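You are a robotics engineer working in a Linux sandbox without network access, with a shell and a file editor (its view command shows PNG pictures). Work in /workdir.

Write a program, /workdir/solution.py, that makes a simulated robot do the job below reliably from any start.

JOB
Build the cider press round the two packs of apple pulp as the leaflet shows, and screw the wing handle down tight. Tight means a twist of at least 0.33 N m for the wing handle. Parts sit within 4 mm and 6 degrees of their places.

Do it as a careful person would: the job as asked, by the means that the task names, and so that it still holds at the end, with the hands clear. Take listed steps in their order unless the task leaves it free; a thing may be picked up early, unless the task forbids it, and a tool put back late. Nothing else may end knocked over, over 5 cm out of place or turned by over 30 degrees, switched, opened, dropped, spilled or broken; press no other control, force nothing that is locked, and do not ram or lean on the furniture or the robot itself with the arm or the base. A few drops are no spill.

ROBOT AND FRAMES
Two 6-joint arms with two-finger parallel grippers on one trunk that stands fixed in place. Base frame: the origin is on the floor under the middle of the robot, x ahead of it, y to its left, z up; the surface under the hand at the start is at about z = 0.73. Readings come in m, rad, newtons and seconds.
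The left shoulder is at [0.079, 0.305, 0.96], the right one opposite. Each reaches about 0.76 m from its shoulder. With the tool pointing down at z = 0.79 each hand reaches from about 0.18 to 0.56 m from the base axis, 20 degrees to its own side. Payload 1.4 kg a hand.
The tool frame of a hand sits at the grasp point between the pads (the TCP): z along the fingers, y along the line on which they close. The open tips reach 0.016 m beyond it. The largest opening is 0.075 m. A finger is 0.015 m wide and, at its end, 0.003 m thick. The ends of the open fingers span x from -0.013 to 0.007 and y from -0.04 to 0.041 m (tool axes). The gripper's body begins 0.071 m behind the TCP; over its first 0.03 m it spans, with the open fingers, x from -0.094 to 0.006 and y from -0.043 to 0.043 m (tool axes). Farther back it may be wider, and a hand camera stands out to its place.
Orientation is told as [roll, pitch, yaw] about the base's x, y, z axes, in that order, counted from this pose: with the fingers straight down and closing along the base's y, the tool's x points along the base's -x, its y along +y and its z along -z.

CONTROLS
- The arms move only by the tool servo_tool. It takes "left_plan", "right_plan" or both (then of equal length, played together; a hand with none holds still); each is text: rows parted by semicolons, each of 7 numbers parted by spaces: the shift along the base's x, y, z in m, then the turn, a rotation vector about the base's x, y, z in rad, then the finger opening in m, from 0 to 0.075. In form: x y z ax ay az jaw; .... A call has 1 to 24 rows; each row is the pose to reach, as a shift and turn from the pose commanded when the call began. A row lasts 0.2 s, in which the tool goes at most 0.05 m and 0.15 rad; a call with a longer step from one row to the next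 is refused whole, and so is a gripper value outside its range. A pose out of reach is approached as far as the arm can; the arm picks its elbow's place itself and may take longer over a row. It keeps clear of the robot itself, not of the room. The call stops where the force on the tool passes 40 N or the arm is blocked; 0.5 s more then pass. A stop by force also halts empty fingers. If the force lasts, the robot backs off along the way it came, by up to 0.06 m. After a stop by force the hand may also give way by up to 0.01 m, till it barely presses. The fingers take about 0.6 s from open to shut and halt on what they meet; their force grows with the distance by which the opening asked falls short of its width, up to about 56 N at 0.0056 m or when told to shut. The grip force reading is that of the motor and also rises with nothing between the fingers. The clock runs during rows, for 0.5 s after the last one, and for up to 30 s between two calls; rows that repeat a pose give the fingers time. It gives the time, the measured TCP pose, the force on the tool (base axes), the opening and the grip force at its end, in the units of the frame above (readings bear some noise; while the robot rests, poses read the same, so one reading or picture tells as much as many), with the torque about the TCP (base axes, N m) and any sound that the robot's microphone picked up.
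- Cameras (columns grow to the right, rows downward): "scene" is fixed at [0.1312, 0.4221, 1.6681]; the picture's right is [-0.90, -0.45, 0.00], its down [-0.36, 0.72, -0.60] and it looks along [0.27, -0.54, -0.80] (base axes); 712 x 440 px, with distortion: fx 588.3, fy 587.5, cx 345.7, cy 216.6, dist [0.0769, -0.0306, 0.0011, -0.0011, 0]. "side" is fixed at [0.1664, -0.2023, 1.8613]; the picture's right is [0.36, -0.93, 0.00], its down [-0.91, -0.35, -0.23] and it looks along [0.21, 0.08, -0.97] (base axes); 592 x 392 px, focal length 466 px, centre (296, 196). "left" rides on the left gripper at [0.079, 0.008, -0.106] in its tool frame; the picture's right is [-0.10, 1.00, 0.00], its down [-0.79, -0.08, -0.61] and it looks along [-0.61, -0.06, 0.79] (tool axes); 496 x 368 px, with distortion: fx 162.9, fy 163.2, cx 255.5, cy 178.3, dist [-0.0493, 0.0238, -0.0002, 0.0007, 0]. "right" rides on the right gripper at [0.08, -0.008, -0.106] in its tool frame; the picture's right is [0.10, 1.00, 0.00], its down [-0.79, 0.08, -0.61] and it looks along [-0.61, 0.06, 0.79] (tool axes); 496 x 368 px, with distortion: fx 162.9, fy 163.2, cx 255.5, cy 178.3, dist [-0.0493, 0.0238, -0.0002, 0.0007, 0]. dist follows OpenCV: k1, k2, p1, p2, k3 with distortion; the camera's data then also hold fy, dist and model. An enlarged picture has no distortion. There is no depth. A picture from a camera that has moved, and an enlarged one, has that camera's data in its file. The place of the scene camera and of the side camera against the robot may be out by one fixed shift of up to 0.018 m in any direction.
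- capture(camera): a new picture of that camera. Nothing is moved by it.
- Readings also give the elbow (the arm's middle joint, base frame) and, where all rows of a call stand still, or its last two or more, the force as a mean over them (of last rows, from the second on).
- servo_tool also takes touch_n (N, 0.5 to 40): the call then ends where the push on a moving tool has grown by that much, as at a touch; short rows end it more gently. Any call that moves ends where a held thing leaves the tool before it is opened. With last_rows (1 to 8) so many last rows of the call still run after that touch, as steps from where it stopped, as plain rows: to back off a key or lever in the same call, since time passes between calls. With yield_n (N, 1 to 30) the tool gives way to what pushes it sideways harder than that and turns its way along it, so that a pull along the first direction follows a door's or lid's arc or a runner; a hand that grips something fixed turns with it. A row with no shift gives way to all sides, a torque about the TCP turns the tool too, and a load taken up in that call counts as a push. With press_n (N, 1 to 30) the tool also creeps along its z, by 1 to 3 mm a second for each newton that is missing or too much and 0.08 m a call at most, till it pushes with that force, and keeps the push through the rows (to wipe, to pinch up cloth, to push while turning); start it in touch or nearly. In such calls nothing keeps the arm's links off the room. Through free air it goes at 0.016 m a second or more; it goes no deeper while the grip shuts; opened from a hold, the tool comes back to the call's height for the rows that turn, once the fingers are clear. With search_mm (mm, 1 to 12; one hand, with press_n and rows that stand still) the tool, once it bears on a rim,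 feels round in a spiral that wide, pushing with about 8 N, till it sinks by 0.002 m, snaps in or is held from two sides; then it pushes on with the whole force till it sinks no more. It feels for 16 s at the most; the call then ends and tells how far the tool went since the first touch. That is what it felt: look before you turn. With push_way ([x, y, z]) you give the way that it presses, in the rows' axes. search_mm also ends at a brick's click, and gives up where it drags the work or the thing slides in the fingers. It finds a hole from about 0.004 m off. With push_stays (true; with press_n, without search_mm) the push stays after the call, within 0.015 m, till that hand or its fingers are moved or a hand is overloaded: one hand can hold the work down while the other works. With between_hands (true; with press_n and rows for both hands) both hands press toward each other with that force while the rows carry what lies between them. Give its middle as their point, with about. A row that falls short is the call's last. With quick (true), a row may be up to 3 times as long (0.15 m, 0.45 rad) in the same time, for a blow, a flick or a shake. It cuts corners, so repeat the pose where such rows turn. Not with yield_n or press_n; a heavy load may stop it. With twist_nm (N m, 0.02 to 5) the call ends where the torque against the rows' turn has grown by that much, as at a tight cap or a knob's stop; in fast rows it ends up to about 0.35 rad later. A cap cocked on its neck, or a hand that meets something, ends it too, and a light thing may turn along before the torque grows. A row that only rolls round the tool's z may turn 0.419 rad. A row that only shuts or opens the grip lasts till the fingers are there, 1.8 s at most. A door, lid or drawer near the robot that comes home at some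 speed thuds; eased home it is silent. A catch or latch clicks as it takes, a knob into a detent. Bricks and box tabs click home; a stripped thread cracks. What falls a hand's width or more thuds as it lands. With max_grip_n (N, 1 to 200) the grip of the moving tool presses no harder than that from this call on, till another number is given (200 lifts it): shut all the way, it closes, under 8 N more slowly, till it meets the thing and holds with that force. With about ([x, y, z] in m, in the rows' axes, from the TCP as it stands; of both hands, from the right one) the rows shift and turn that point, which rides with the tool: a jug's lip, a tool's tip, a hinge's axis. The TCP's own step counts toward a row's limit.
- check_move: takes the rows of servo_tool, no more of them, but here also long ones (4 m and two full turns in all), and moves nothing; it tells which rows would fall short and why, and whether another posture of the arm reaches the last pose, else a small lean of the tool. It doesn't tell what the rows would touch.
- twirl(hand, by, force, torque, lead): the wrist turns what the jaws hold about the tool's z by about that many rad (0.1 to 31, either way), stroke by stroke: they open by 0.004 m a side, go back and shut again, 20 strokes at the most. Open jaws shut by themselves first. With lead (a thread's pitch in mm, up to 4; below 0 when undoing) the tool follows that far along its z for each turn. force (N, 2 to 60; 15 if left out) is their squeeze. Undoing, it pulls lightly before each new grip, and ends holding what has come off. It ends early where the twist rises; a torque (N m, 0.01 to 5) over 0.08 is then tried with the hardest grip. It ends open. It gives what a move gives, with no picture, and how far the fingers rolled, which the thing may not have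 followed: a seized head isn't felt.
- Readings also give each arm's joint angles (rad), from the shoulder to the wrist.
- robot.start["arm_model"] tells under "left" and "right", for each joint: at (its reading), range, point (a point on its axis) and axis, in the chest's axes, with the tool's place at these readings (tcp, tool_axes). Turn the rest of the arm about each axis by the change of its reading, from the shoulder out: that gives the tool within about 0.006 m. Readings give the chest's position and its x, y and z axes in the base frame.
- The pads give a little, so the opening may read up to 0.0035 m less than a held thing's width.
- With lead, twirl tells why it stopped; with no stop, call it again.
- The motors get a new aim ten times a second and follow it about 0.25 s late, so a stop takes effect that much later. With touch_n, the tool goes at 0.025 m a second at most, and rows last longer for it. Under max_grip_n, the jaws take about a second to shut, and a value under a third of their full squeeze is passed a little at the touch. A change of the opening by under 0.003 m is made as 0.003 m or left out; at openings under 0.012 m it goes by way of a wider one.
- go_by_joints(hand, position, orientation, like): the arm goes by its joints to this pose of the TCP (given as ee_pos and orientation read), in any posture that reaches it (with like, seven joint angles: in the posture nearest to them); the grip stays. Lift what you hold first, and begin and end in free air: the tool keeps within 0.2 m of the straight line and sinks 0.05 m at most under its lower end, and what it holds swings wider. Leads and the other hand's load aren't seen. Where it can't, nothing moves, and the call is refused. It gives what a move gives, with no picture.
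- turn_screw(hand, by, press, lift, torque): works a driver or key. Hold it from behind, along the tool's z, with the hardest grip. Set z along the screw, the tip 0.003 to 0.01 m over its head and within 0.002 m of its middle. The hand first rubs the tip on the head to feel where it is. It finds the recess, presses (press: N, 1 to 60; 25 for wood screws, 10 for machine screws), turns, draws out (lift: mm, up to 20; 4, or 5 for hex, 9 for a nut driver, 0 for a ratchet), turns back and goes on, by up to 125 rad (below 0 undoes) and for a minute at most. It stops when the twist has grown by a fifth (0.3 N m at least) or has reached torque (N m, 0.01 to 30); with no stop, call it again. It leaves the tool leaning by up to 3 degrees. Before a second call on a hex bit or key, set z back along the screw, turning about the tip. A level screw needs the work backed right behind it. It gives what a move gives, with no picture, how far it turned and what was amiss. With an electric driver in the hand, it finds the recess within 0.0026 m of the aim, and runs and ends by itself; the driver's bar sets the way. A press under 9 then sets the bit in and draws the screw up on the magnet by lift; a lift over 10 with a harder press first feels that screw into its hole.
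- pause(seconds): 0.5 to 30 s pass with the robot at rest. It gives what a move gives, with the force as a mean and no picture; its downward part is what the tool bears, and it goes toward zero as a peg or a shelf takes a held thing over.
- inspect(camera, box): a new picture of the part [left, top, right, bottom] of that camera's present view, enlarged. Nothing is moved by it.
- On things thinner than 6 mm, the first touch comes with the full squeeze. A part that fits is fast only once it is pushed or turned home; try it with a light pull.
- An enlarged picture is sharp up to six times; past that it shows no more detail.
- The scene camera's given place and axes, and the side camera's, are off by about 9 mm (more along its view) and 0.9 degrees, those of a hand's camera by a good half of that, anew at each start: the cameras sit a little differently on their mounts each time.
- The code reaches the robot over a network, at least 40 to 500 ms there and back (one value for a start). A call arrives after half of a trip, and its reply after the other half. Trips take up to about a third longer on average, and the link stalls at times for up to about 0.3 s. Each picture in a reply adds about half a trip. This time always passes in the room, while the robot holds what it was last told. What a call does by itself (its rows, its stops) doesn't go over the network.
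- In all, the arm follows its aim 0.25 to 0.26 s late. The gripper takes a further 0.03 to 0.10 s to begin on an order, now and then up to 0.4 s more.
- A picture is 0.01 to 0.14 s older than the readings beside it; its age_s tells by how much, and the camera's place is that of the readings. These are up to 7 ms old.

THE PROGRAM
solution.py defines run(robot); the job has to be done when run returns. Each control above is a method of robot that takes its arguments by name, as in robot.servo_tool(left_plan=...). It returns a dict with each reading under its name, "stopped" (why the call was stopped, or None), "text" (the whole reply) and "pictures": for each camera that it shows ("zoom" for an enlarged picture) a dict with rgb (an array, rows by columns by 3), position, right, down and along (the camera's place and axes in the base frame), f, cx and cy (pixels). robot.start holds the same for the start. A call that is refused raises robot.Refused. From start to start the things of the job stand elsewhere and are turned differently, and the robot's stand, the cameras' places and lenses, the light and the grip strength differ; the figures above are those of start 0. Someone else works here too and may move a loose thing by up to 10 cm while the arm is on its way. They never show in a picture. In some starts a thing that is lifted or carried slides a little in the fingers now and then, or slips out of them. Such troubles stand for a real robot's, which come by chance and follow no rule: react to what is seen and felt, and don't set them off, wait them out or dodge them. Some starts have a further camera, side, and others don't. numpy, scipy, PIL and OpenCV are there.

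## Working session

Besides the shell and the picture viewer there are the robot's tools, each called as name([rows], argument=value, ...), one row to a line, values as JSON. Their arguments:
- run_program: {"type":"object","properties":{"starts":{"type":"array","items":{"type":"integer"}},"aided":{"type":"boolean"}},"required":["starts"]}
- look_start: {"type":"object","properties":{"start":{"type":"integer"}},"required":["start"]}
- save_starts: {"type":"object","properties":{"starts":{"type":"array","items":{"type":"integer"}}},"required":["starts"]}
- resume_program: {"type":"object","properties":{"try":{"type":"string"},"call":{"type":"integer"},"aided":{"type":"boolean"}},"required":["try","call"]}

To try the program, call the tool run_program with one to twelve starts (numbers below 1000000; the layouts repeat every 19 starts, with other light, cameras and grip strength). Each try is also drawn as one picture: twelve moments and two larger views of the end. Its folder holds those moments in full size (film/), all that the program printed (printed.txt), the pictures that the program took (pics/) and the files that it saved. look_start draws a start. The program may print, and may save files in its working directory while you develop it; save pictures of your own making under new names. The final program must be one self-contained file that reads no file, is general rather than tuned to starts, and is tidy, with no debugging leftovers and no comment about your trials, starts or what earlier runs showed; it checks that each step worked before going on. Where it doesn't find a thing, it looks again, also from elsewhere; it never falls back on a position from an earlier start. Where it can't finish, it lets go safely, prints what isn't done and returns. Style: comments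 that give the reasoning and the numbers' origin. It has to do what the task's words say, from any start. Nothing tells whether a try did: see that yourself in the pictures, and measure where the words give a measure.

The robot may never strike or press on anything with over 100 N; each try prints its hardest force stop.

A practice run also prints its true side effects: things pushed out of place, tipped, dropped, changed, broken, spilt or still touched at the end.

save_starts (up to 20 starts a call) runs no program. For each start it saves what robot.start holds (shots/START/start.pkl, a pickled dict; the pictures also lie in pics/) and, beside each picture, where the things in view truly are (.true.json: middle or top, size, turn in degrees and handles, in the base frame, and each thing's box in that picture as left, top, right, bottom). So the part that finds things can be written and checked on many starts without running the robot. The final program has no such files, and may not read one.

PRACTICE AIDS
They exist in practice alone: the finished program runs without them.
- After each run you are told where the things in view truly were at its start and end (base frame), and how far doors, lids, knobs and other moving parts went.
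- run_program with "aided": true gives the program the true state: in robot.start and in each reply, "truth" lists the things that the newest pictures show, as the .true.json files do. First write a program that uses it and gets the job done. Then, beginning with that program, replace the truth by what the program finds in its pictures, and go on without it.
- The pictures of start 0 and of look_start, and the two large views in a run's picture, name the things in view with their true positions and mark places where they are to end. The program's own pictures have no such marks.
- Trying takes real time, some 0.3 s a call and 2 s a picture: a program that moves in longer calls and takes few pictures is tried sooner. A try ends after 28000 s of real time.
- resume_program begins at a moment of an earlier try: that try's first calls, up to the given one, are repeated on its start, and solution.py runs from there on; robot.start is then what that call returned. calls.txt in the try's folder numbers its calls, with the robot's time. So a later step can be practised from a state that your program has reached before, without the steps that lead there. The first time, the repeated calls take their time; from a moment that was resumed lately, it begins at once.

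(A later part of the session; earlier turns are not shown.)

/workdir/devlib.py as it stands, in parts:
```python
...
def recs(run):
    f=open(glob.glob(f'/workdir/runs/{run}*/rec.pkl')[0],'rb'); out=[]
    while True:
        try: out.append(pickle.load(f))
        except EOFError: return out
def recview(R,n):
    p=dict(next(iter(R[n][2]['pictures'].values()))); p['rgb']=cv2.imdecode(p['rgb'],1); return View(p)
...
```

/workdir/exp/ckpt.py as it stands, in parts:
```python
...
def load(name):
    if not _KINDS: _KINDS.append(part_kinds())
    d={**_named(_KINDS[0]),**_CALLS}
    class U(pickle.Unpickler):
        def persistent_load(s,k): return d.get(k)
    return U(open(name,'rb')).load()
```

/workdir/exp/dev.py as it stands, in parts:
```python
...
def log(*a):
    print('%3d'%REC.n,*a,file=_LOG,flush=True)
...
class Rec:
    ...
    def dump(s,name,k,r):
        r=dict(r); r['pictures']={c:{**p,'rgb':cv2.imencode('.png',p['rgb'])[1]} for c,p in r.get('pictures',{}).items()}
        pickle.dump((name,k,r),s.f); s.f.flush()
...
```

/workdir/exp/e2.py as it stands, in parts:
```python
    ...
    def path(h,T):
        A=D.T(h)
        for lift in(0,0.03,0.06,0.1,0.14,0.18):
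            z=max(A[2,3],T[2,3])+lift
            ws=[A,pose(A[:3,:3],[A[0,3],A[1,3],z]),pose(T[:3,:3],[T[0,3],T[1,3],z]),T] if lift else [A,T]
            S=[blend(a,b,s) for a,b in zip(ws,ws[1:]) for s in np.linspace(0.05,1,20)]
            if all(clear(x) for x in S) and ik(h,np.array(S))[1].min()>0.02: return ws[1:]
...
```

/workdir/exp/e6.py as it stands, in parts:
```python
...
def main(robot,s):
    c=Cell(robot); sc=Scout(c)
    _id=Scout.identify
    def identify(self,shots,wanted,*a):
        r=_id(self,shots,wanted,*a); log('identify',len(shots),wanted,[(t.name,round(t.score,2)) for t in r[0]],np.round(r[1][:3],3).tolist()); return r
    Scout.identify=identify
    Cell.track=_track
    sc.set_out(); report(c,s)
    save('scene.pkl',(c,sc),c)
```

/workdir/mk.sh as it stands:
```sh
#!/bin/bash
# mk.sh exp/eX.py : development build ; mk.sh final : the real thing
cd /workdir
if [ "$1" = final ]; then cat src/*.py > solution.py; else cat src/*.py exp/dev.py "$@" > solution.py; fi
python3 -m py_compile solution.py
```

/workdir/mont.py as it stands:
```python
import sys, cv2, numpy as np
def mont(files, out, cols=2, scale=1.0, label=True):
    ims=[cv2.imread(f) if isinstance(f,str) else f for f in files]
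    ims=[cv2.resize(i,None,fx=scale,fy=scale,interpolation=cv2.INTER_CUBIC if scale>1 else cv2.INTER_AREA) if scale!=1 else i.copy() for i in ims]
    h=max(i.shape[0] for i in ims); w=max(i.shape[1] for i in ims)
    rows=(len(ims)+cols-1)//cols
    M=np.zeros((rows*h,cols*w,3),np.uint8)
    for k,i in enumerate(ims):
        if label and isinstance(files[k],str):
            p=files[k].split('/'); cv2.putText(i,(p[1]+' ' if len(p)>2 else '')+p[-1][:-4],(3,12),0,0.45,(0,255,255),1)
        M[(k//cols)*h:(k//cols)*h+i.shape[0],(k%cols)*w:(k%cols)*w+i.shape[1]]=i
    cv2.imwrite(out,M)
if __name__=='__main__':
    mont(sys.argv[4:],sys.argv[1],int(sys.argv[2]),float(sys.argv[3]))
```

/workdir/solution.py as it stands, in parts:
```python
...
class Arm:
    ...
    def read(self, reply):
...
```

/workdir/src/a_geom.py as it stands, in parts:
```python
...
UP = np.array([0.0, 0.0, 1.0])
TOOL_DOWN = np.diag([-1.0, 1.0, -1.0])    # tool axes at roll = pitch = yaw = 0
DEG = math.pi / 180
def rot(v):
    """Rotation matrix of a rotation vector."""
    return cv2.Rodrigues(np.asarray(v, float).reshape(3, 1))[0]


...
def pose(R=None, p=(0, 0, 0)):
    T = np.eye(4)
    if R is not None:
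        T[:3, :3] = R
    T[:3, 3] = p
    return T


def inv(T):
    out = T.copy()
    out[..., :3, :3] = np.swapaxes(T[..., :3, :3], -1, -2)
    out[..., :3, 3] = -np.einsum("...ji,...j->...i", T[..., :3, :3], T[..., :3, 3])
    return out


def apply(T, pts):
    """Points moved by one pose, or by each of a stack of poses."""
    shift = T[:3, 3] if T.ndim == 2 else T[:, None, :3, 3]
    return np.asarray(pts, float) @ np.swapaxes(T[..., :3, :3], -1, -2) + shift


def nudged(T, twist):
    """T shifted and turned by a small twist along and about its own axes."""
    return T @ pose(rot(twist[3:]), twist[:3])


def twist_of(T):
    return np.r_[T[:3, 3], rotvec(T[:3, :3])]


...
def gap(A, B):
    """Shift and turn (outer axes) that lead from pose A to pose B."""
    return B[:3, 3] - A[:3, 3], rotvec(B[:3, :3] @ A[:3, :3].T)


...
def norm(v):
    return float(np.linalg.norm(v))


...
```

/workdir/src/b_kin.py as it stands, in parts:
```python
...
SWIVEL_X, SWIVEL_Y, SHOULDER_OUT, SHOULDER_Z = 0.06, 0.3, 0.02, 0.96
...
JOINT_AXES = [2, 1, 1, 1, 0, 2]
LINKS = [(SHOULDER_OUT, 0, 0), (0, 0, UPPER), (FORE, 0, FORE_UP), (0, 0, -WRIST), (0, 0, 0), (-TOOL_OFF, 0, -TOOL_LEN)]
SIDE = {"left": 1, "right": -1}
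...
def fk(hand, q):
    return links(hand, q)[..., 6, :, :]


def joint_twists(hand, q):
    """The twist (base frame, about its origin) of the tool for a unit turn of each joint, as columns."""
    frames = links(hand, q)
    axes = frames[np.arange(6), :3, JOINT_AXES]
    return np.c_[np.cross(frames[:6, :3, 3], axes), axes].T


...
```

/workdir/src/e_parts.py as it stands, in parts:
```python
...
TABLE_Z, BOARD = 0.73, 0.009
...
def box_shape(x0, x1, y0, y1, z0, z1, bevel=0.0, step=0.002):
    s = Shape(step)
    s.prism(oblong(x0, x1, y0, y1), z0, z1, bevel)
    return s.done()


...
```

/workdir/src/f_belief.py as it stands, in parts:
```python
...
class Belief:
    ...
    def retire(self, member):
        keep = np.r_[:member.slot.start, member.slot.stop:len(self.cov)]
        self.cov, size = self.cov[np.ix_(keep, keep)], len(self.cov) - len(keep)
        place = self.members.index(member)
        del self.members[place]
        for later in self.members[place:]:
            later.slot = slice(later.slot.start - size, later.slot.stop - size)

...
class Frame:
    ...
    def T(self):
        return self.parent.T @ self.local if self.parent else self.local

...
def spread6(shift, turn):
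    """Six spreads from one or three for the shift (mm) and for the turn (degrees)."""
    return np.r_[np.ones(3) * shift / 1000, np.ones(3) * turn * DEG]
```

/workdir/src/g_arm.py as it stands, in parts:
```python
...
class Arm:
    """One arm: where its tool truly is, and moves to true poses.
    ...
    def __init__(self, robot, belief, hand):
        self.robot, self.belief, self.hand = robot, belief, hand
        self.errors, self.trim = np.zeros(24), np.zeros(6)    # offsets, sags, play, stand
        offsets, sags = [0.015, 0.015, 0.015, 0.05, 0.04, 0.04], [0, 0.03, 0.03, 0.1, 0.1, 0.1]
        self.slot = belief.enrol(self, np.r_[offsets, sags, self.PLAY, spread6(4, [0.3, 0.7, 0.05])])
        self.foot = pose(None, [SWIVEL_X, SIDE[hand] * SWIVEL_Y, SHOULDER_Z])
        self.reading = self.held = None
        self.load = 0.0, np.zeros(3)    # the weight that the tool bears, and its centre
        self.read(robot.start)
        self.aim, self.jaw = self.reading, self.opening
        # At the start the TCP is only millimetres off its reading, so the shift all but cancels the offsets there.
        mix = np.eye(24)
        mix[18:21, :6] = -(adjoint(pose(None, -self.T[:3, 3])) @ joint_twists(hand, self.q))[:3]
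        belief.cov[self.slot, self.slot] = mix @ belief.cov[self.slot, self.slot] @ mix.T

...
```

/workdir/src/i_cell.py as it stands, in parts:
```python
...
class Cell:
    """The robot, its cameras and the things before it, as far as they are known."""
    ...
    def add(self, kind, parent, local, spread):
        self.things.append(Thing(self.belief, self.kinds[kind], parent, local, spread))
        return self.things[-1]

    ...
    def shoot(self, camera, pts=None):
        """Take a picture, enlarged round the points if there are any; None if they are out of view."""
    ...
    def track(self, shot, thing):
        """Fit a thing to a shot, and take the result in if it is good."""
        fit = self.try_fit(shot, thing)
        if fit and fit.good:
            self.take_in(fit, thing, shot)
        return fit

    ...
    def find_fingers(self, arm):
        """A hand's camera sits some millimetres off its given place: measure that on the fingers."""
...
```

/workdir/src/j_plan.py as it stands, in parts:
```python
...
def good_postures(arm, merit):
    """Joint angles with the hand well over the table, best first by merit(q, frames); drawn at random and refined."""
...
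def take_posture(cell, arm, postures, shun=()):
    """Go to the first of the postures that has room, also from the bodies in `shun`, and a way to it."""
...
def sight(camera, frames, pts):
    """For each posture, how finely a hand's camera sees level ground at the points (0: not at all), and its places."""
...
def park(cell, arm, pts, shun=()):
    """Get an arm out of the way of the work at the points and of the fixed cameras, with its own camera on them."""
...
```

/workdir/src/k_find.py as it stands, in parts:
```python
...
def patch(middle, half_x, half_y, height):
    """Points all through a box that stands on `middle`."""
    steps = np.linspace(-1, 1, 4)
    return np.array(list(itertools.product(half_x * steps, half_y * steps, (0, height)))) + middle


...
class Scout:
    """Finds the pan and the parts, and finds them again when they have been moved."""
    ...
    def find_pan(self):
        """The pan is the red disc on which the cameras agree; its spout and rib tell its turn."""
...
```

```bash
cd /workdir && cut -c1-420 runs/013_start7/log.txt; cat > replay.py <<'EOF'
"""replay.py RUN : run the present solution.py (dev build) against the recorded replies of a run, in /tmp/replay_startS"""
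import sys,os,glob,pickle,cv2,numpy as np
d=glob.glob(f'/workdir/runs/{sys.argv[1]}*')[0]; R=[]; f=open(d+'/rec.pkl','rb')
while True:
    try: R.append(pickle.load(f))
    except EOFError: break
def dec(r):
    r=dict(r); r['pictures']={c:{**p,'rgb':cv2.imdecode(p['rgb'],1)} for c,p in r['pictures'].items()}; return r
class Refused(Exception): pass
class Robot:
    Refused=Refused
    def __init__(s): s.start=dec(R[0][2]); s.n=0
    def __getattr__(s,name):
        def f(**k):
            s.n+=1
            assert s.n<len(R) and R[s.n][0]==name,('diverged',s.n,name)
            return dec(R[s.n][2])
        return f
w='/tmp/replay_start'+d.split('start')[-1]; os.makedirs(w,exist_ok=True); os.chdir(w); os.system('rm -rf ov')
g={'__name__':'solution'}; exec(compile(open('/workdir/solution.py').read(),'solution.py','exec'),g); g['run'](Robot())
EOF
sed -i 's/^    Cell.track=_track$//' exp/e6.py; ./mk.sh exp/e6.py; time python3 replay.py 013_start7; grep -E " pan |leaflet" /tmp/replay_start7/log.txt | cut -c1-120
```

```text
 49 identify 14 ['board', 'board'] [('board', np.float64(0.92)), ('board', np.float64(0.76))] []
 49 identify 14 ['pack', 'stave'] [] [[0.587, 0.457, 0.795], [0.278, 0.335, 0.748], [0.265, 0.342, 0.75]]
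 49 identify 14 ['pack', 'stave', 'stave'] [('stave', np.float64(0.79))] [[0.587, 0.457, 0.795], [0.278, 0.335, 0.748], [0.265, 0.342, 0.75]]
 49 identify 14 ['pack', 'pack', 'stave', 'stave', 'stave', 'stave', 'stave', 'stave', 'stave', 'stave', 'hoop', 'plate', 'plate', 'block', 'collar', 'wing'] [('collar', np.float64(0.91)), ('pack', np.float64(0.89)), ('plate', np.float64(0.88)), ('block', np.float64(0.87)), ('stave', np.float64(0.84)), ('stave', np.float64(0.82)), ('stave', np.float64(0.8)), ('stave', np.float64(0.79)), ('hoop', np.float64(0.79)), ('
 58 identify 18 ['pack'] [('pack', np.float64(0.72))] []
 58 identify 18 ['pack', 'stave'] [('stave', np.float64(0.74)), ('pack', np.float64(0.72))] []
pan off [12.6 -7.7  0.1] 58 calls hoop d3 y44 t0/0 | wing [ 0.31 -0.04  0.75] t3 | stave d7 y0 t12/0 | stave d3 y0 t5/0 | pack d5 y89 t98/90
 11   see 9 scene pan q0.74 n190 s5 [-0.3  6.9 10.8] [0.7  1.13 6.57] 
 11   see 10 left pan q0.68 n188 s6 [  9.8 -10.1 -10.4] [ 1.11  1.19 -0.67] 
 11   see 11 side pan q0.74 n190 s2 [ 8.6  8.7 -4.8] [ 0.03 -0.38  0.  ] 
 12   see 12 scene leaflet q0.69 n24 s3 [10.7 -4.4  0. ] [ 0.  -2.3  0.6] 
 13   see 13 side leaflet q0.60 n30 s1 [ 0.8 -4.8  0.7] [ 0.13  0.01 -0.28] 
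 15   see 15 left pan q0.73 n189 s6 [ 7.3 -9.3 -0.9] [ 0.29 -0.21 -0.13] 
 20   see 20 left pan q0.75 n175 s4 [ 0.9 10.   1.3] [1.17 0.1  0.36] 
 23   see 23 left pan q0.75 n188 s1 [ 0.3  2.7 -1.3] [0.13 0.04 0.22] 
 27   see 27 left pan q0.69 n186 s2 [1.2 0.  1. ] [-0.33 -0.13  0.2 ] 
 29   see 29 left pan q0.27 n192 s1 [-0.4 -0.6 -0.1] [ 0.15 -0.07 -0.14] BAD
 32   see 32 right pan q0.51 n190 s5 [-45.1  11.8 -49.1] [-1.18  6.04  1.11] 
 37   see 37 right pan q0.64 n188 s7 [16.  -5.7 10.4] [-0.03 -2.02 -0.6 ] 
 40   see 40 right pan q0.68 n151 s5 [ 3.7 -0.3  2.5] [ 0.11 -0.71  0.15] 
 44   see 44 right pan q0.70 n188 s3 [ 4.1 -4.7 -2.2] [-0.29 -0.34 -0.28] 
 47   see 47 right pan q0.72 n188 s1 [-1.6  2.1 -0.2] [0.26 0.12 0.2 ] 
 52   see 52 left pan q0.74 n21 s1 [-0.1 -1.1 -0.2] [-0.09  0.02 -0.07] 
 56   see 56 left pan q0.70 n180 s3 [ 2.   1.5 -0. ] [-0.06 -0.16  0.22] 
real	1m16.202s
user	1m18.429s
sys	0m1.207s
```

```bash
cd /workdir && python3 - <<'EOF'
from devlib import *
R=recs('013_start7')
for n in (26,28): print(R[n][2]['text'][:900] if n==28 else '', R[n][1].get('left_plan','')[-200:])
print(R[29][1],R[29][2]['text'][:300])
c,sc=load('/tmp/replay_start7/scene.pkl')
ims=[]
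for n in (27,29,55,57):
    v=recview(R,n); ims.append(cv2.resize(v.rgb[:,:,::-1],(560,415)))
ims[1]=cv2.resize(cv2.imread('/tmp/replay_start7/ov/0029.jpg'),(560,415))
cv2.imwrite('/tmp/m.png',np.vstack([np.hstack(ims[:2]),np.hstack(ims[2:])]))
EOF
```

```text
 0.38958 0.74798 0.07500; 0.03120 0.06393 -0.01227 -0.55604 0.44890 0.84624 0.07500; 0.03281 0.07602 -0.01517 -0.63711 0.50925 0.94125 0.07500; 0.03338 0.08225 -0.01675 -0.67853 0.53971 0.98784 0.07500
time_s: 36.0
left_ee_pos: [0.1608, 0.184, 1.0904]
left_orientation: [-0.412, -0.711, 0.21]
left_wrist_force: [2.3, 1.4, -1.9]
left_wrist_torque: [-0.08, 0.03, -0.07]
left_finger_gap: 0.0751
left_grasp_force: 0.0
left_joint angles: [1.239, -0.815, 0.0, 1.963, 1.398, 2.147, 1.114]
left_elbow: [0.004, 0.463, 1.141]
right_ee_pos: [0.3946, -0.3368, 1.0135]
right_orientation: [0.431, -0.316, -0.009]
right_wrist_force: [1.2, 0.1, 0.0]
right_wrist_torque: [-0.03, 0.0, -0.05]
right_finger_gap: 0.0751
right_grasp_force: 0.1
right_joint angles: [-0.312, 0.241, 0.0, 1.461, 1.274, 1.066, -0.33]
right_elbow: [0.139, -0.3252, 1.2159]
left joints allow a turn about the tool's z of: [1.396, -0.873]
chest position: [-0.0, 0.0, 0.96]
chest axes: [[1.0, 0.0, 0.0], [0.0, 1.0, -0.0001], [0.0, 0.0001, 1.0]]  -1.60882 0.07500; -0.16655 -0.25312 0.10431 1.69863 -1.12208 -1.59053 0.07500; -0.17326 -0.25045 0.11584 1.75149 -1.27786 -1.55252 0.07500; -0.17613 -0.24867 0.12180 1.77178 -1.35830 -1.52581 0.07500
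{'camera': 'left', 'box': [199, 8, 399, 156]} 2.42 times; it has an f, cx and cy of its ownTraceback (most recent call last):
  File "<stdin>", line 8, in <module>
  File "/workdir/devlib.py", line 70, in recview
    p=dict(next(iter(R[n][2]['pictures'].values()))); p['rgb']=cv2.imdecode(p['rgb'],1); return View(p)
           ~~~~^^^^^^^^^^^^^^^^^^^^^^^^^^^^^^^^^^^^
StopIteration
```

View /tmp/m.png

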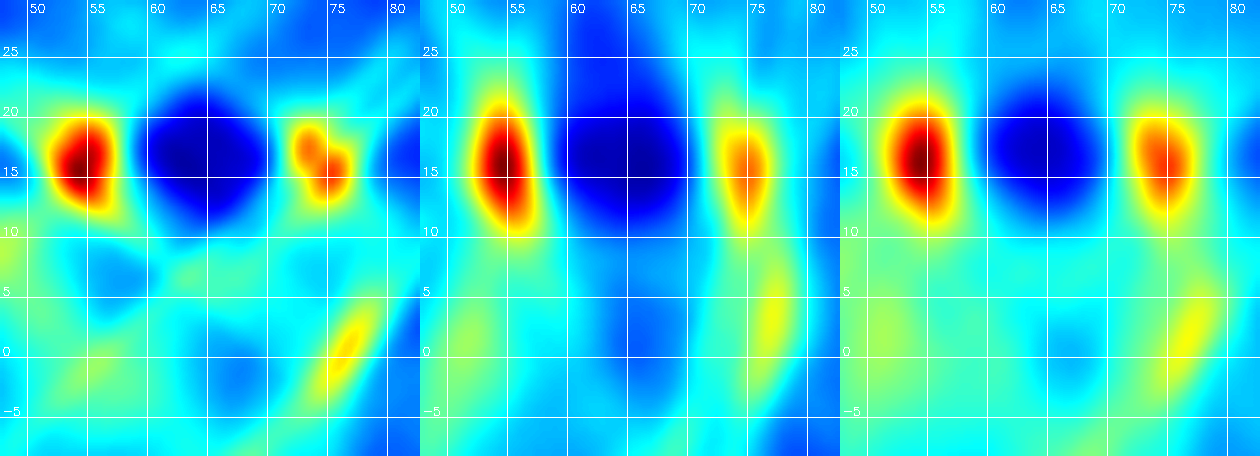

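```bash
cd /workdir && python3 - <<'EOF'
from devlib import *
R=recs('013_start7')
ims=[cv2.resize(cv2.imread('/tmp/replay_start7/ov/%04d.jpg'%n),(560,415)) for n in (27,29)]
cv2.imwrite('/tmp/m.png',np.hstack(ims))
for n in (25,26,27,28,29,30): print(n,R[n][0],R[n][2].get('time_s'),[(k,p.get('age_s')) for k,p in R[n][2]['pictures'].items()])
EOF
```

```text
25 servo_tool 27.7 []
26 servo_tool 30.4 []
27 inspect None [('zoom', 0.096)]
28 servo_tool 36.0 []
29 inspect None [('zoom', 0.113)]
30 servo_tool 41.5 []
```

View /tmp/m.png

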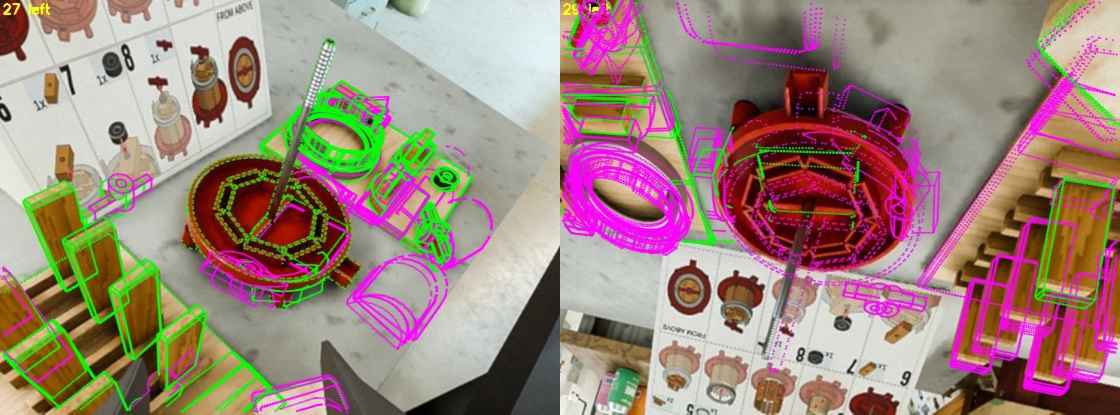

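```bash
cd /workdir && cat > /tmp/c1.py <<'EOF'
import sys; sys.path.insert(0,'/workdir')
from devlib import *
for run in sys.argv[1:]:
    R=recs(run); last=R[0][2]; mount={}
    def rd(r,h): return pose(Rotation.from_euler("xyz", r[h + "_orientation"]).as_matrix() @ TOOL_DOWN, r[h + "_ee_pos"])
    def giv(p):
        u,_,vt=np.linalg.svd(np.c_[p["right"],p["down"],p["along"]]); return pose(u@vt,p["position"])
    for h in SIDE: mount[h]=inv(rd(last,h))@giv(last['pictures'][h])
    out=[]
    for n,(name,k,r) in enumerate(R[1:],1):
        if name=='servo_tool': last=r
        elif k.get('camera') in SIDE:
            h=k['camera']; d,w=gap(rd(last,h)@mount[h],giv(next(iter(r['pictures'].values())))); out.append('%d:%.1f/%.2f'%(n,norm(d)*1000,norm(w)/DEG))
    print(run,' '.join(out))
EOF
python3 /tmp/c1.py 013_start7 013_start13 012_start4
```

```text
013_start7 2:0.6/0.14 4:0.3/0.13 6:0.4/0.12 7:0.4/0.05 10:0.4/0.05 15:0.4/0.19 16:0.4/0.19 20:1.2/0.12 21:1.2/0.13 23:1.3/0.16 24:1.3/0.16 27:1.2/0.16 29:0.6/0.32 32:0.2/0.04 33:0.1/0.04 37:0.4/0.08 38:0.4/0.07 40:1.0/0.06 41:1.0/0.06 44:1.0/0.17 47:1.4/0.17 52:1.2/0.11 53:1.2/0.11 56:1.3/0.16 57:1.3/0.15
013_start13 2:0.3/0.06 4:0.2/0.07 6:0.2/0.08 7:0.2/0.04 10:0.1/0.03 15:0.7/0.10 16:0.7/0.09 20:1.5/0.11 21:1.5/0.13 23:1.4/0.32 24:1.3/0.30 27:1.5/0.15 29:2.5/0.85 32:0.2/0.08 33:0.2/0.08 37:1.1/0.11 38:1.1/0.10 40:0.4/0.05 41:0.4/0.05 43:0.7/0.10 46:1.8/0.23 51:1.0/0.05 52:1.1/0.06 56:1.6/0.12 57:1.6/0.13
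012_start4 2:0.7/0.13 4:0.7/0.11 6:0.7/0.13 7:0.5/0.07 10:0.6/0.13 11:0.5/0.07 16:1.0/0.25 17:0.7/0.17 21:0.3/0.09 22:0.5/0.10 24:1.1/0.08 25:1.1/0.08 27:1.0/0.18 30:1.7/0.20 33:0.8/0.25 35:0.7/0.08 36:0.7/0.09 39:0.7/0.16 40:0.5/0.18 43:0.7/0.16 44:0.6/0.54 46:0.8/0.09 49:1.2/0.15 52:1.1/0.12
```

```bash
cd /workdir && cat > exp/e9.py <<'EOF'
def main(robot,s):
    Arm.PLAY=spread6(3,0.7)
    c=Cell(robot); sc=Scout(c); data=[]
    c.fixtures.append((box_shape(0.25, 1.0, -0.9, 0.9, TABLE_Z, TABLE_Z + 0.13, step=0.1), np.eye(4)))
    for arm in c.arms.values():
        park(c, arm, patch([0.5, 0, TABLE_Z], 0.12, 0.25, 0.05)); c.find_fingers(arm)
    sc.find_pan(); m=c.pan.T[:3,3]; c.add("leaflet", None, pose(None,m+[.15,0,0]), spread6(1,1)); rng=np.random.default_rng(s)
    pts=patch(m,0.09,0.09,0.05)
    for h,arm in c.arms.items():
        cam=c.cameras[h]
        for k in range(26):
            target=rng.uniform([-1.3,-1,-1,-2,-1.15,-1.8],[1.3,1.4,1.2,-.2,1.15,1.8])
            def merit(q,frames):
                seen,eyes=sight(cam,frames,pts); return (seen>0).mean(1)*10+seen.mean(1)*3-np.linalg.norm(q-target,axis=1)
            prev=arm.angles
            try: take_posture(c,arm,good_postures(arm,merit))
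            except Trouble as e: log(e); continue
            early=arm.angles; arm.run([arm.aim])
            shot=c.shoot(cam,apply(c.pan.T,c.pan.shape.points))
            if not shot: continue
            fit=c.track(shot,c.pan); c.belief.retire(shot)
            if fit: data.append(dict(hand=h,q=arm.angles,early=early,prev=prev,reading=arm.reading,given=shot.view.given,X=fit.pose,info=fit.info,quality=fit.quality,aim=arm.aim,n=REC.n))
        park(c,arm,pts)
    pickle.dump((data,c.pan.T,{h:c.cameras[h].local for h in SIDE}),open('cal.pkl','wb'))
EOF
./mk.sh exp/e9.py
```

```text
(no output)
```

run_program(starts=[7,22])

```text
start 7: the program ran to its end; ended at 1 s after 1 calls; force stops 0; side effects: none; picture: runs/014_start7/film.png
truly, at the start (base frame, m): press pan middle [0.461, 0.147, 0.838], turned -83.0 degrees; oak stave middle [0.577, 0.465, 0.796], turned -93.0 degrees; oak stave middle [0.572, 0.375, 0.796], turned -93.0 degrees; oak stave middle [0.522, 0.468, 0.796], turned -93.0 degrees; oak stave middle [0.517, 0.378, 0.796], turned -93.0 degrees; oak stave middle [0.467, 0.471, 0.796], turned -93.0 degrees; oak stave middle [0.462, 0.381, 0.796], turned -93.0 degrees; oak stave middle [0.412, 0.473, 0.796], turned -93.0 degrees; oak stave middle [0.407, 0.384, 0.796], turned -93.0 degrees; pack of apple pulp middle [0.352, 0.488, 0.786], turned -93.0 degrees; half round plate middle [0.406, -0.072, 0.757], turned -85.0 degrees; pack of apple pulp middle [0.269, 0.338, 0.751], turned 152.0 degrees; half round plate middle [0.416, -0.183, 0.757], turned -85.0 degrees; basket hoop middle [0.522, -0.087, 0.759], turned -85.0 degrees; bridge block middle [0.549, -0.198, 0.751], turned -85.0 degrees; thrust collar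 middle [0.349, -0.184, 0.746], turned -47.0 degrees
truly, at the end (base frame, m): press pan middle [0.461, 0.147, 0.838], turned -83.0 degrees; oak stave middle [0.577, 0.465, 0.796], turned -93.0 degrees; oak stave middle [0.572, 0.375, 0.796], turned -93.0 degrees; oak stave middle [0.522, 0.468, 0.796], turned -93.0 degrees; oak stave middle [0.517, 0.378, 0.796], turned -93.0 degrees; oak stave middle [0.467, 0.471, 0.796], turned -93.0 degrees; oak stave middle [0.462, 0.381, 0.796], turned -93.0 degrees; oak stave middle [0.412, 0.473, 0.796], turned -93.0 degrees; oak stave middle [0.407, 0.384, 0.796], turned -93.0 degrees; pack of apple pulp middle [0.352, 0.488, 0.786], turned -93.0 degrees; half round plate middle [0.406, -0.072, 0.757], turned -85.0 degrees; pack of apple pulp middle [0.269, 0.338, 0.751], turned 152.0 degrees; half round plate middle [0.416, -0.183, 0.757], turned -85.0 degrees; basket hoop middle [0.522, -0.087, 0.759], turned -85.0 degrees; bridge block middle [0.549, -0.198, 0.751], turned -85.0 degrees; thrust collar middle [0.349, -0.184, 0.746], turned -47.0 degrees
^^^^^^^^^^^^^^^^^^^^^^^^^^^^^^^
  File "solution.py", line 974, in move
    stopped = self.run(self.paced(aims, pace))
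  File "solution.py", line 950, in run
    reply = self.robot.servo_tool(**{self.hand + "_plan": plan}, **options)
  File "solution.py", line 1857, in f
    r=getattr(s.r,name)(**k); s.n+=1; s.dump(name,k,r); s.truth=r.get('truth',s.truth)
           ~~~~~~~~~~~~^^
Refused: 0.0751 is not a number from 0 to 0.075

start 22: the program ran to its end; ended at 1 s after 1 calls; force stops 0; side effects: none; picture: runs/014_start22/film.png
truly, at the start (base frame, m): press pan middle [0.466, 0.043, 0.838], turned -83.0 degrees; oak stave middle [0.563, 0.388, 0.796], turned -91.0 degrees; oak stave middle [0.561, 0.298, 0.796], turned -91.0 degrees; oak stave middle [0.508, 0.389, 0.796], turned -91.0 degrees; oak stave middle [0.506, 0.299, 0.796], turned -91.0 degrees; oak stave middle [0.453, 0.39, 0.796], turned -91.0 degrees; oak stave middle [0.451, 0.3, 0.796], turned -91.0 degrees; oak stave middle [0.398, 0.391, 0.796], turned -91.0 degrees; oak stave middle [0.396, 0.301, 0.796], turned -91.0 degrees; pack of apple pulp middle [0.331, 0.447, 0.786], turned -71.0 degrees; half round plate middle [0.404, -0.194, 0.757], turned -90.0 degrees; pack of apple pulp middle [0.308, 0.303, 0.786], turned 163.0 degrees; half round plate middle [0.408, -0.366, 0.757], turned -114.0 degrees; basket hoop middle [0.536, -0.205, 0.759], turned 2.0 degrees; bridge block middle [0.535, -0.333, 0.751], turned -90.0 degrees; thrust collar middle [0.288, -0.327, 0.743], turned 80.0 degrees
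truly, at the end (base frame, m): press pan middle [0.466, 0.043, 0.838], turned -83.0 degrees; oak stave middle [0.563, 0.388, 0.796], turned -91.0 degrees; oak stave middle [0.561, 0.298, 0.796], turned -91.0 degrees; oak stave middle [0.508, 0.389, 0.796], turned -91.0 degrees; oak stave middle [0.506, 0.299, 0.796], turned -91.0 degrees; oak stave middle [0.453, 0.39, 0.796], turned -91.0 degrees; oak stave middle [0.451, 0.3, 0.796], turned -91.0 degrees; oak stave middle [0.398, 0.391, 0.796], turned -91.0 degrees; oak stave middle [0.396, 0.301, 0.796], turned -91.0 degrees; pack of apple pulp middle [0.331, 0.447, 0.786], turned -71.0 degrees; half round plate middle [0.404, -0.194, 0.757], turned -90.0 degrees; pack of apple pulp middle [0.308, 0.303, 0.786], turned 163.0 degrees; half round plate middle [0.408, -0.366, 0.757], turned -114.0 degrees; basket hoop middle [0.536, -0.205, 0.759], turned 2.0 degrees; bridge block middle [0.535, -0.333, 0.751], turned -90.0 degrees; thrust collar middle [0.288, -0.327, 0.743], turned 80.0 degrees
^^^^^^^^^^^^^^^^^^^^^^^^^^^^^^^
  File "solution.py", line 974, in move
    stopped = self.run(self.paced(aims, pace))
  File "solution.py", line 950, in run
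    reply = self.robot.servo_tool(**{self.hand + "_plan": plan}, **options)
  File "solution.py", line 1857, in f
    r=getattr(s.r,name)(**k); s.n+=1; s.dump(name,k,r); s.truth=r.get('truth',s.truth)
           ~~~~~~~~~~~~^^
Refused: 0.0751 is not a number from 0 to 0.075
```

```bash
cd /workdir && sed -i 's/self.aim, self.jaw = self.reading, self.opening/self.aim, self.jaw = self.reading, 0.075/' src/g_arm.py && sed -i '/^            arm.jaw = 0.075$/d' src/k_find.py && ./mk.sh exp/e9.py
```

```text
(no output)
```

run_program(starts=[7,22])

```text
start 7: the program ran to its end; ended at 245 s after 170 calls; force stops 0; side effects: none; picture: runs/015_start7/film.png
truly, at the start (base frame, m): press pan middle [0.461, 0.147, 0.838], turned -83.0 degrees; oak stave middle [0.577, 0.465, 0.796], turned -93.0 degrees; oak stave middle [0.572, 0.375, 0.796], turned -93.0 degrees; oak stave middle [0.522, 0.468, 0.796], turned -93.0 degrees; oak stave middle [0.517, 0.378, 0.796], turned -93.0 degrees; oak stave middle [0.467, 0.471, 0.796], turned -93.0 degrees; oak stave middle [0.462, 0.381, 0.796], turned -93.0 degrees; oak stave middle [0.412, 0.473, 0.796], turned -93.0 degrees; oak stave middle [0.407, 0.384, 0.796], turned -93.0 degrees; pack of apple pulp middle [0.352, 0.488, 0.786], turned -93.0 degrees; half round plate middle [0.406, -0.072, 0.757], turned -85.0 degrees; pack of apple pulp middle [0.269, 0.338, 0.751], turned 152.0 degrees; half round plate middle [0.416, -0.183, 0.757], turned -85.0 degrees; basket hoop middle [0.522, -0.087, 0.759], turned -85.0 degrees; bridge block middle [0.549, -0.198, 0.751], turned -85.0 degrees; thrust collar middle [0.349, -0.184, 0.746], turned -47.0 degrees
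truly, at the end (base frame, m): press pan middle [0.461, 0.147, 0.838], turned -83.0 degrees; oak stave middle [0.577, 0.465, 0.796], turned -93.0 degrees; oak stave middle [0.572, 0.375, 0.796], turned -93.0 degrees; oak stave middle [0.522, 0.468, 0.796], turned -93.0 degrees; oak stave middle [0.517, 0.378, 0.796], turned -93.0 degrees; oak stave middle [0.467, 0.471, 0.796], turned -93.0 degrees; oak stave middle [0.462, 0.381, 0.796], turned -93.0 degrees; oak stave middle [0.412, 0.473, 0.796], turned -93.0 degrees; oak stave middle [0.407, 0.384, 0.796], turned -93.0 degrees; pack of apple pulp middle [0.352, 0.488, 0.786], turned -93.0 degrees; half round plate middle [0.406, -0.072, 0.757], turned -85.0 degrees; pack of apple pulp middle [0.269, 0.338, 0.751], turned 152.0 degrees; half round plate middle [0.416, -0.183, 0.757], turned -85.0 degrees; basket hoop middle [0.522, -0.087, 0.759], turned -85.0 degrees; bridge block middle [0.549, -0.198, 0.751], turned -85.0 degrees; thrust collar middle [0.349, -0.184, 0.746], turned -47.0 degrees

start 22: the program ran to its end; ended at 248 s after 176 calls; force stops 0; side effects: none; picture: runs/015_start22/film.png
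truly, at the start (base frame, m): press pan middle [0.466, 0.043, 0.838], turned -83.0 degrees; oak stave middle [0.563, 0.388, 0.796], turned -91.0 degrees; oak stave middle [0.561, 0.298, 0.796], turned -91.0 degrees; oak stave middle [0.508, 0.389, 0.796], turned -91.0 degrees; oak stave middle [0.506, 0.299, 0.796], turned -91.0 degrees; oak stave middle [0.453, 0.39, 0.796], turned -91.0 degrees; oak stave middle [0.451, 0.3, 0.796], turned -91.0 degrees; oak stave middle [0.398, 0.391, 0.796], turned -91.0 degrees; oak stave middle [0.396, 0.301, 0.796], turned -91.0 degrees; pack of apple pulp middle [0.331, 0.447, 0.786], turned -71.0 degrees; half round plate middle [0.404, -0.194, 0.757], turned -90.0 degrees; pack of apple pulp middle [0.308, 0.303, 0.786], turned 163.0 degrees; half round plate middle [0.408, -0.366, 0.757], turned -114.0 degrees; basket hoop middle [0.536, -0.205, 0.759], turned 2.0 degrees; bridge block middle [0.535, -0.333, 0.751], turned -90.0 degrees; thrust collar middle [0.288, -0.327, 0.743], turned 80.0 degrees
truly, at the end (base frame, m): press pan middle [0.466, 0.043, 0.838], turned -83.0 degrees; oak stave middle [0.563, 0.388, 0.796], turned -91.0 degrees; oak stave middle [0.561, 0.298, 0.796], turned -91.0 degrees; oak stave middle [0.508, 0.389, 0.796], turned -91.0 degrees; oak stave middle [0.506, 0.299, 0.796], turned -91.0 degrees; oak stave middle [0.453, 0.39, 0.796], turned -91.0 degrees; oak stave middle [0.451, 0.3, 0.796], turned -91.0 degrees; oak stave middle [0.398, 0.391, 0.796], turned -91.0 degrees; oak stave middle [0.396, 0.301, 0.796], turned -91.0 degrees; pack of apple pulp middle [0.331, 0.447, 0.786], turned -71.0 degrees; half round plate middle [0.404, -0.194, 0.757], turned -90.0 degrees; pack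 of apple pulp middle [0.308, 0.303, 0.786], turned 163.0 degrees; half round plate middle [0.408, -0.366, 0.757], turned -114.0 degrees; basket hoop middle [0.536, -0.205, 0.759], turned 2.0 degrees; bridge block middle [0.535, -0.333, 0.751], turned -90.0 degrees; thrust collar middle [0.288, -0.327, 0.743], turned 80.0 degrees
```

```bash
cd /workdir && cat > /tmp/cal.py <<'EOF'
import sys; sys.path.insert(0,'/workdir')
from devlib import *
from scipy.optimize import least_squares
def levers(h,q,c=np.array([-0.04,0,-0.1])):
    return joint_twists(h,q).T@np.r_[-UP,np.cross(apply(fk(h,q),c),-UP)]
def feats(h,d,name):
    q=d['q']; L=d['L']
    return {'off':np.ones(6),'sag':L,'gain':q,'sgn':np.tanh(L/0.004),'dir':np.sign(q-d['prev']),'sin':np.sin(q),'cos':np.cos(q)-1,'sq':q*q}[name]
PR={'off':0.05,'sag':0.2,'gain':0.02,'sgn':0.02,'dir':0.02,'sin':0.02,'cos':0.02,'sq':0.02}
def chain(h,q,geo):
    T=pose(None,[SWIVEL_X,SIDE[h]*SWIVEL_Y,SHOULDER_Z])
    for n,(k,link) in enumerate(zip(JOINT_AXES,LINKS)):
        T=T@pose(rot(np.eye(3)[k]*q[n]))@pose(None,link)
        if geo is not None and n<5: T=nudged(T,geo[6*n:6*n+6])
    return T@pose(TOOL_DOWN)
for run in ('015_start7','015_start22'):
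    data,pan,mount=pickle.load(open(f'runs/{run}/cal.pkl','rb'))
    for h in SIDE:
        D=[d for d in data if d['hand']==h and d['quality']>0.55]
        for d in D:
            d['L']=levers(h,d['q']); S=np.linalg.inv(d['info'])+np.diag(spread6(0.4,0.08)**2); d['W']=np.linalg.cholesky(np.linalg.inv(S)).T
        print(run,h,len(D),'late motion (deg) max',np.round(np.sort([np.abs(d['q']-d['early']).max()/DEG for d in D])[-4:],2))
        for names,geo,src in ((['off'],0,'q'),(['off','sag'],0,'q'),(['off','sag'],0,'given'),(['off','sag','gain'],0,'q'),(['off','sag','sgn'],0,'q'),(['off','sag','dir'],0,'q'),(['off','sag'],1,'q'),(['off','sag','gain','sgn','dir'],1,'q')):
            n=6*len(names)
            def raw(x):
                P=nudged(pan,x[:6]); M=nudged(mount[h],x[6:12]); out=[]
                for d in D:
                    q=d['q']+sum(x[12+6*i:18+6*i]*feats(h,d,k) for i,k in enumerate(names))
                    T=chain(h,q,x[12+n:] if geo else None)
                    if src=='given': T=T@inv(fk(h,d['q']))@d['given']@inv(D[0]['given'])@fk(h,D[0]['q'])
                    out.append(twist_of(inv(d['X'])@inv(T@M)@P))
                return np.array(out)
            pr=np.r_[spread6(30,3),spread6(5,1),np.repeat([PR[k] for k in names],6),np.tile(spread6(2,0.5),5*geo)]
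            r=least_squares(lambda x:np.r_[np.concatenate([d['W']@e for d,e in zip(D,raw(x))]),x/pr],np.zeros(len(pr)),x_scale=pr,max_nfev=8)
            e=raw(r.x); print('  ',names,geo,src,'chi2/n %.2f'%(2*r.cost/e.size),'rms mm',np.round(1000*np.sqrt((e[:,:3]**2).mean()),2),'deg',np.round(np.sqrt((e[:,3:]**2).mean())/DEG,2),np.round(r.x[6+n:12+n]*1000,1) if not geo else '')
EOF
time python3 /tmp/cal.py
```

```text
015_start7 left 26 late motion (deg) max [0.17 0.17 0.23 0.23]
   ['off'] 0 q chi2/n 2.46 rms mm 0.83 deg 0.15 [ -6.4  11.3  -8.3 -48.9   5.3  29.5]
   ['off', 'sag'] 0 q chi2/n 1.85 rms mm 0.73 deg 0.12 [ 0.  30.8 17.5 27.2 85.6 89.7]
   ['off', 'sag'] 0 given chi2/n 1.30 rms mm 0.6 deg 0.11 [ -0.   27.7  34.1   9.9  92.8 132. ]
   ['off', 'sag', 'gain'] 0 q chi2/n 1.35 rms mm 0.6 deg 0.11 [-2.2  0.2  5.3  2.  15.4 -0.8]
   ['off', 'sag', 'sgn'] 0 q chi2/n 1.70 rms mm 0.71 deg 0.12 [-0.  -0.3 -1.2  0.4  2.2  0.7]
   ['off', 'sag', 'dir'] 0 q chi2/n 1.20 rms mm 0.58 deg 0.1 [-2.4  0.3  0.3  0.2 -0.8  0.2]
   ['off', 'sag'] 1 q chi2/n 1.50 rms mm 0.62 deg 0.12 
   ['off', 'sag', 'gain', 'sgn', 'dir'] 1 q chi2/n 0.75 rms mm 0.44 deg 0.09 
015_start7 right 26 late motion (deg) max [0.4  0.52 0.57 0.74]
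   ['off'] 0 q chi2/n 6.35 rms mm 1.37 deg 0.23 [  6.4  12.2  -3.4 -88.4  -1.6 -43.1]
   ['off', 'sag'] 0 q chi2/n 3.08 rms mm 0.91 deg 0.13 [ -0.   39.1   4.7  53.8 120.8 690.9]
   ['off', 'sag'] 0 given chi2/n 2.09 rms mm 0.72 deg 0.13 [ -0.   35.    8.7  44.8 109.4 589.2]
   ['off', 'sag', 'gain'] 0 q chi2/n 2.28 rms mm 0.79 deg 0.13 [-5.4 12.6 -1.8 -3.8 -7.8 -1.6]
   ['off', 'sag', 'sgn'] 0 q chi2/n 2.71 rms mm 0.86 deg 0.13 [-0.  -2.3  0.1 -3.1  1.4  4.6]
   ['off', 'sag', 'dir'] 0 q chi2/n 2.32 rms mm 0.81 deg 0.11 [-1.6  0.8  0.3  0.5 -0.4 -0.3]
   ['off', 'sag'] 1 q chi2/n 2.33 rms mm 0.79 deg 0.12 
   ['off', 'sag', 'gain', 'sgn', 'dir'] 1 q chi2/n 1.27 rms mm 0.57 deg 0.11 
015_start22 left 26 late motion (deg) max [0.11 0.11 0.23 0.29]
   ['off'] 0 q chi2/n 2.37 rms mm 0.79 deg 0.14 [ -4.2   9.6  -0.2 -18.9  17.7  25.4]
   ['off', 'sag'] 0 q chi2/n 1.52 rms mm 0.64 deg 0.11 [ -0.   19.4  10.6  62.2 107.2 145.1]
   ['off', 'sag'] 0 given chi2/n 1.23 rms mm 0.56 deg 0.11 [  0.   17.5  18.9  58.4 100.2 181.5]
   ['off', 'sag', 'gain'] 0 q chi2/n 1.27 rms mm 0.56 deg 0.11 [-0.6  2.1  3.2  2.2  8.5 -0.3]
   ['off', 'sag', 'sgn'] 0 q chi2/n 1.44 rms mm 0.63 deg 0.11 [-0.   0.4  1.2  1.1  1.1  0.9]
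   ['off', 'sag', 'dir'] 0 q chi2/n 0.76 rms mm 0.42 deg 0.1 [-2.  -0.1  0.1 -0.2 -0.6 -0.2]
   ['off', 'sag'] 1 q chi2/n 1.15 rms mm 0.54 deg 0.1 
   ['off', 'sag', 'gain', 'sgn', 'dir'] 1 q chi2/n 0.42 rms mm 0.28 deg 0.08 
015_start22 right 26 late motion (deg) max [0.11 0.11 0.23 0.34]
   ['off'] 0 q chi2/n 3.08 rms mm 0.9 deg 0.16 [ -5.3  24.4   2.3 -36.2  16.3 -18.3]
   ['off', 'sag'] 0 q chi2/n 1.81 rms mm 0.67 deg 0.13 [  0.   31.  -28.3  67.5 122.4 318. ]
   ['off', 'sag'] 0 given chi2/n 1.46 rms mm 0.56 deg 0.13 [  0.   27.6 -10.9  48.3 127.6 367.8]
   ['off', 'sag', 'gain'] 0 q chi2/n 1.52 rms mm 0.6 deg 0.12 [ -0.1   6.7  -0.   -1.3 -10.1  -0.8]
   ['off', 'sag', 'sgn'] 0 q chi2/n 1.55 rms mm 0.61 deg 0.12 [0.  0.8 3.6 1.  2.3 2.8]
   ['off', 'sag', 'dir'] 0 q chi2/n 1.45 rms mm 0.59 deg 0.12 [-1.2 -0.3  0.2 -0.3 -0.4  0.1]
   ['off', 'sag'] 1 q chi2/n 1.31 rms mm 0.55 deg 0.11 
   ['off', 'sag', 'gain', 'sgn', 'dir'] 1 q chi2/n 0.85 rms mm 0.43 deg 0.09 
real	0m34.135s
user	0m37.771s
sys	0m0.054s
```

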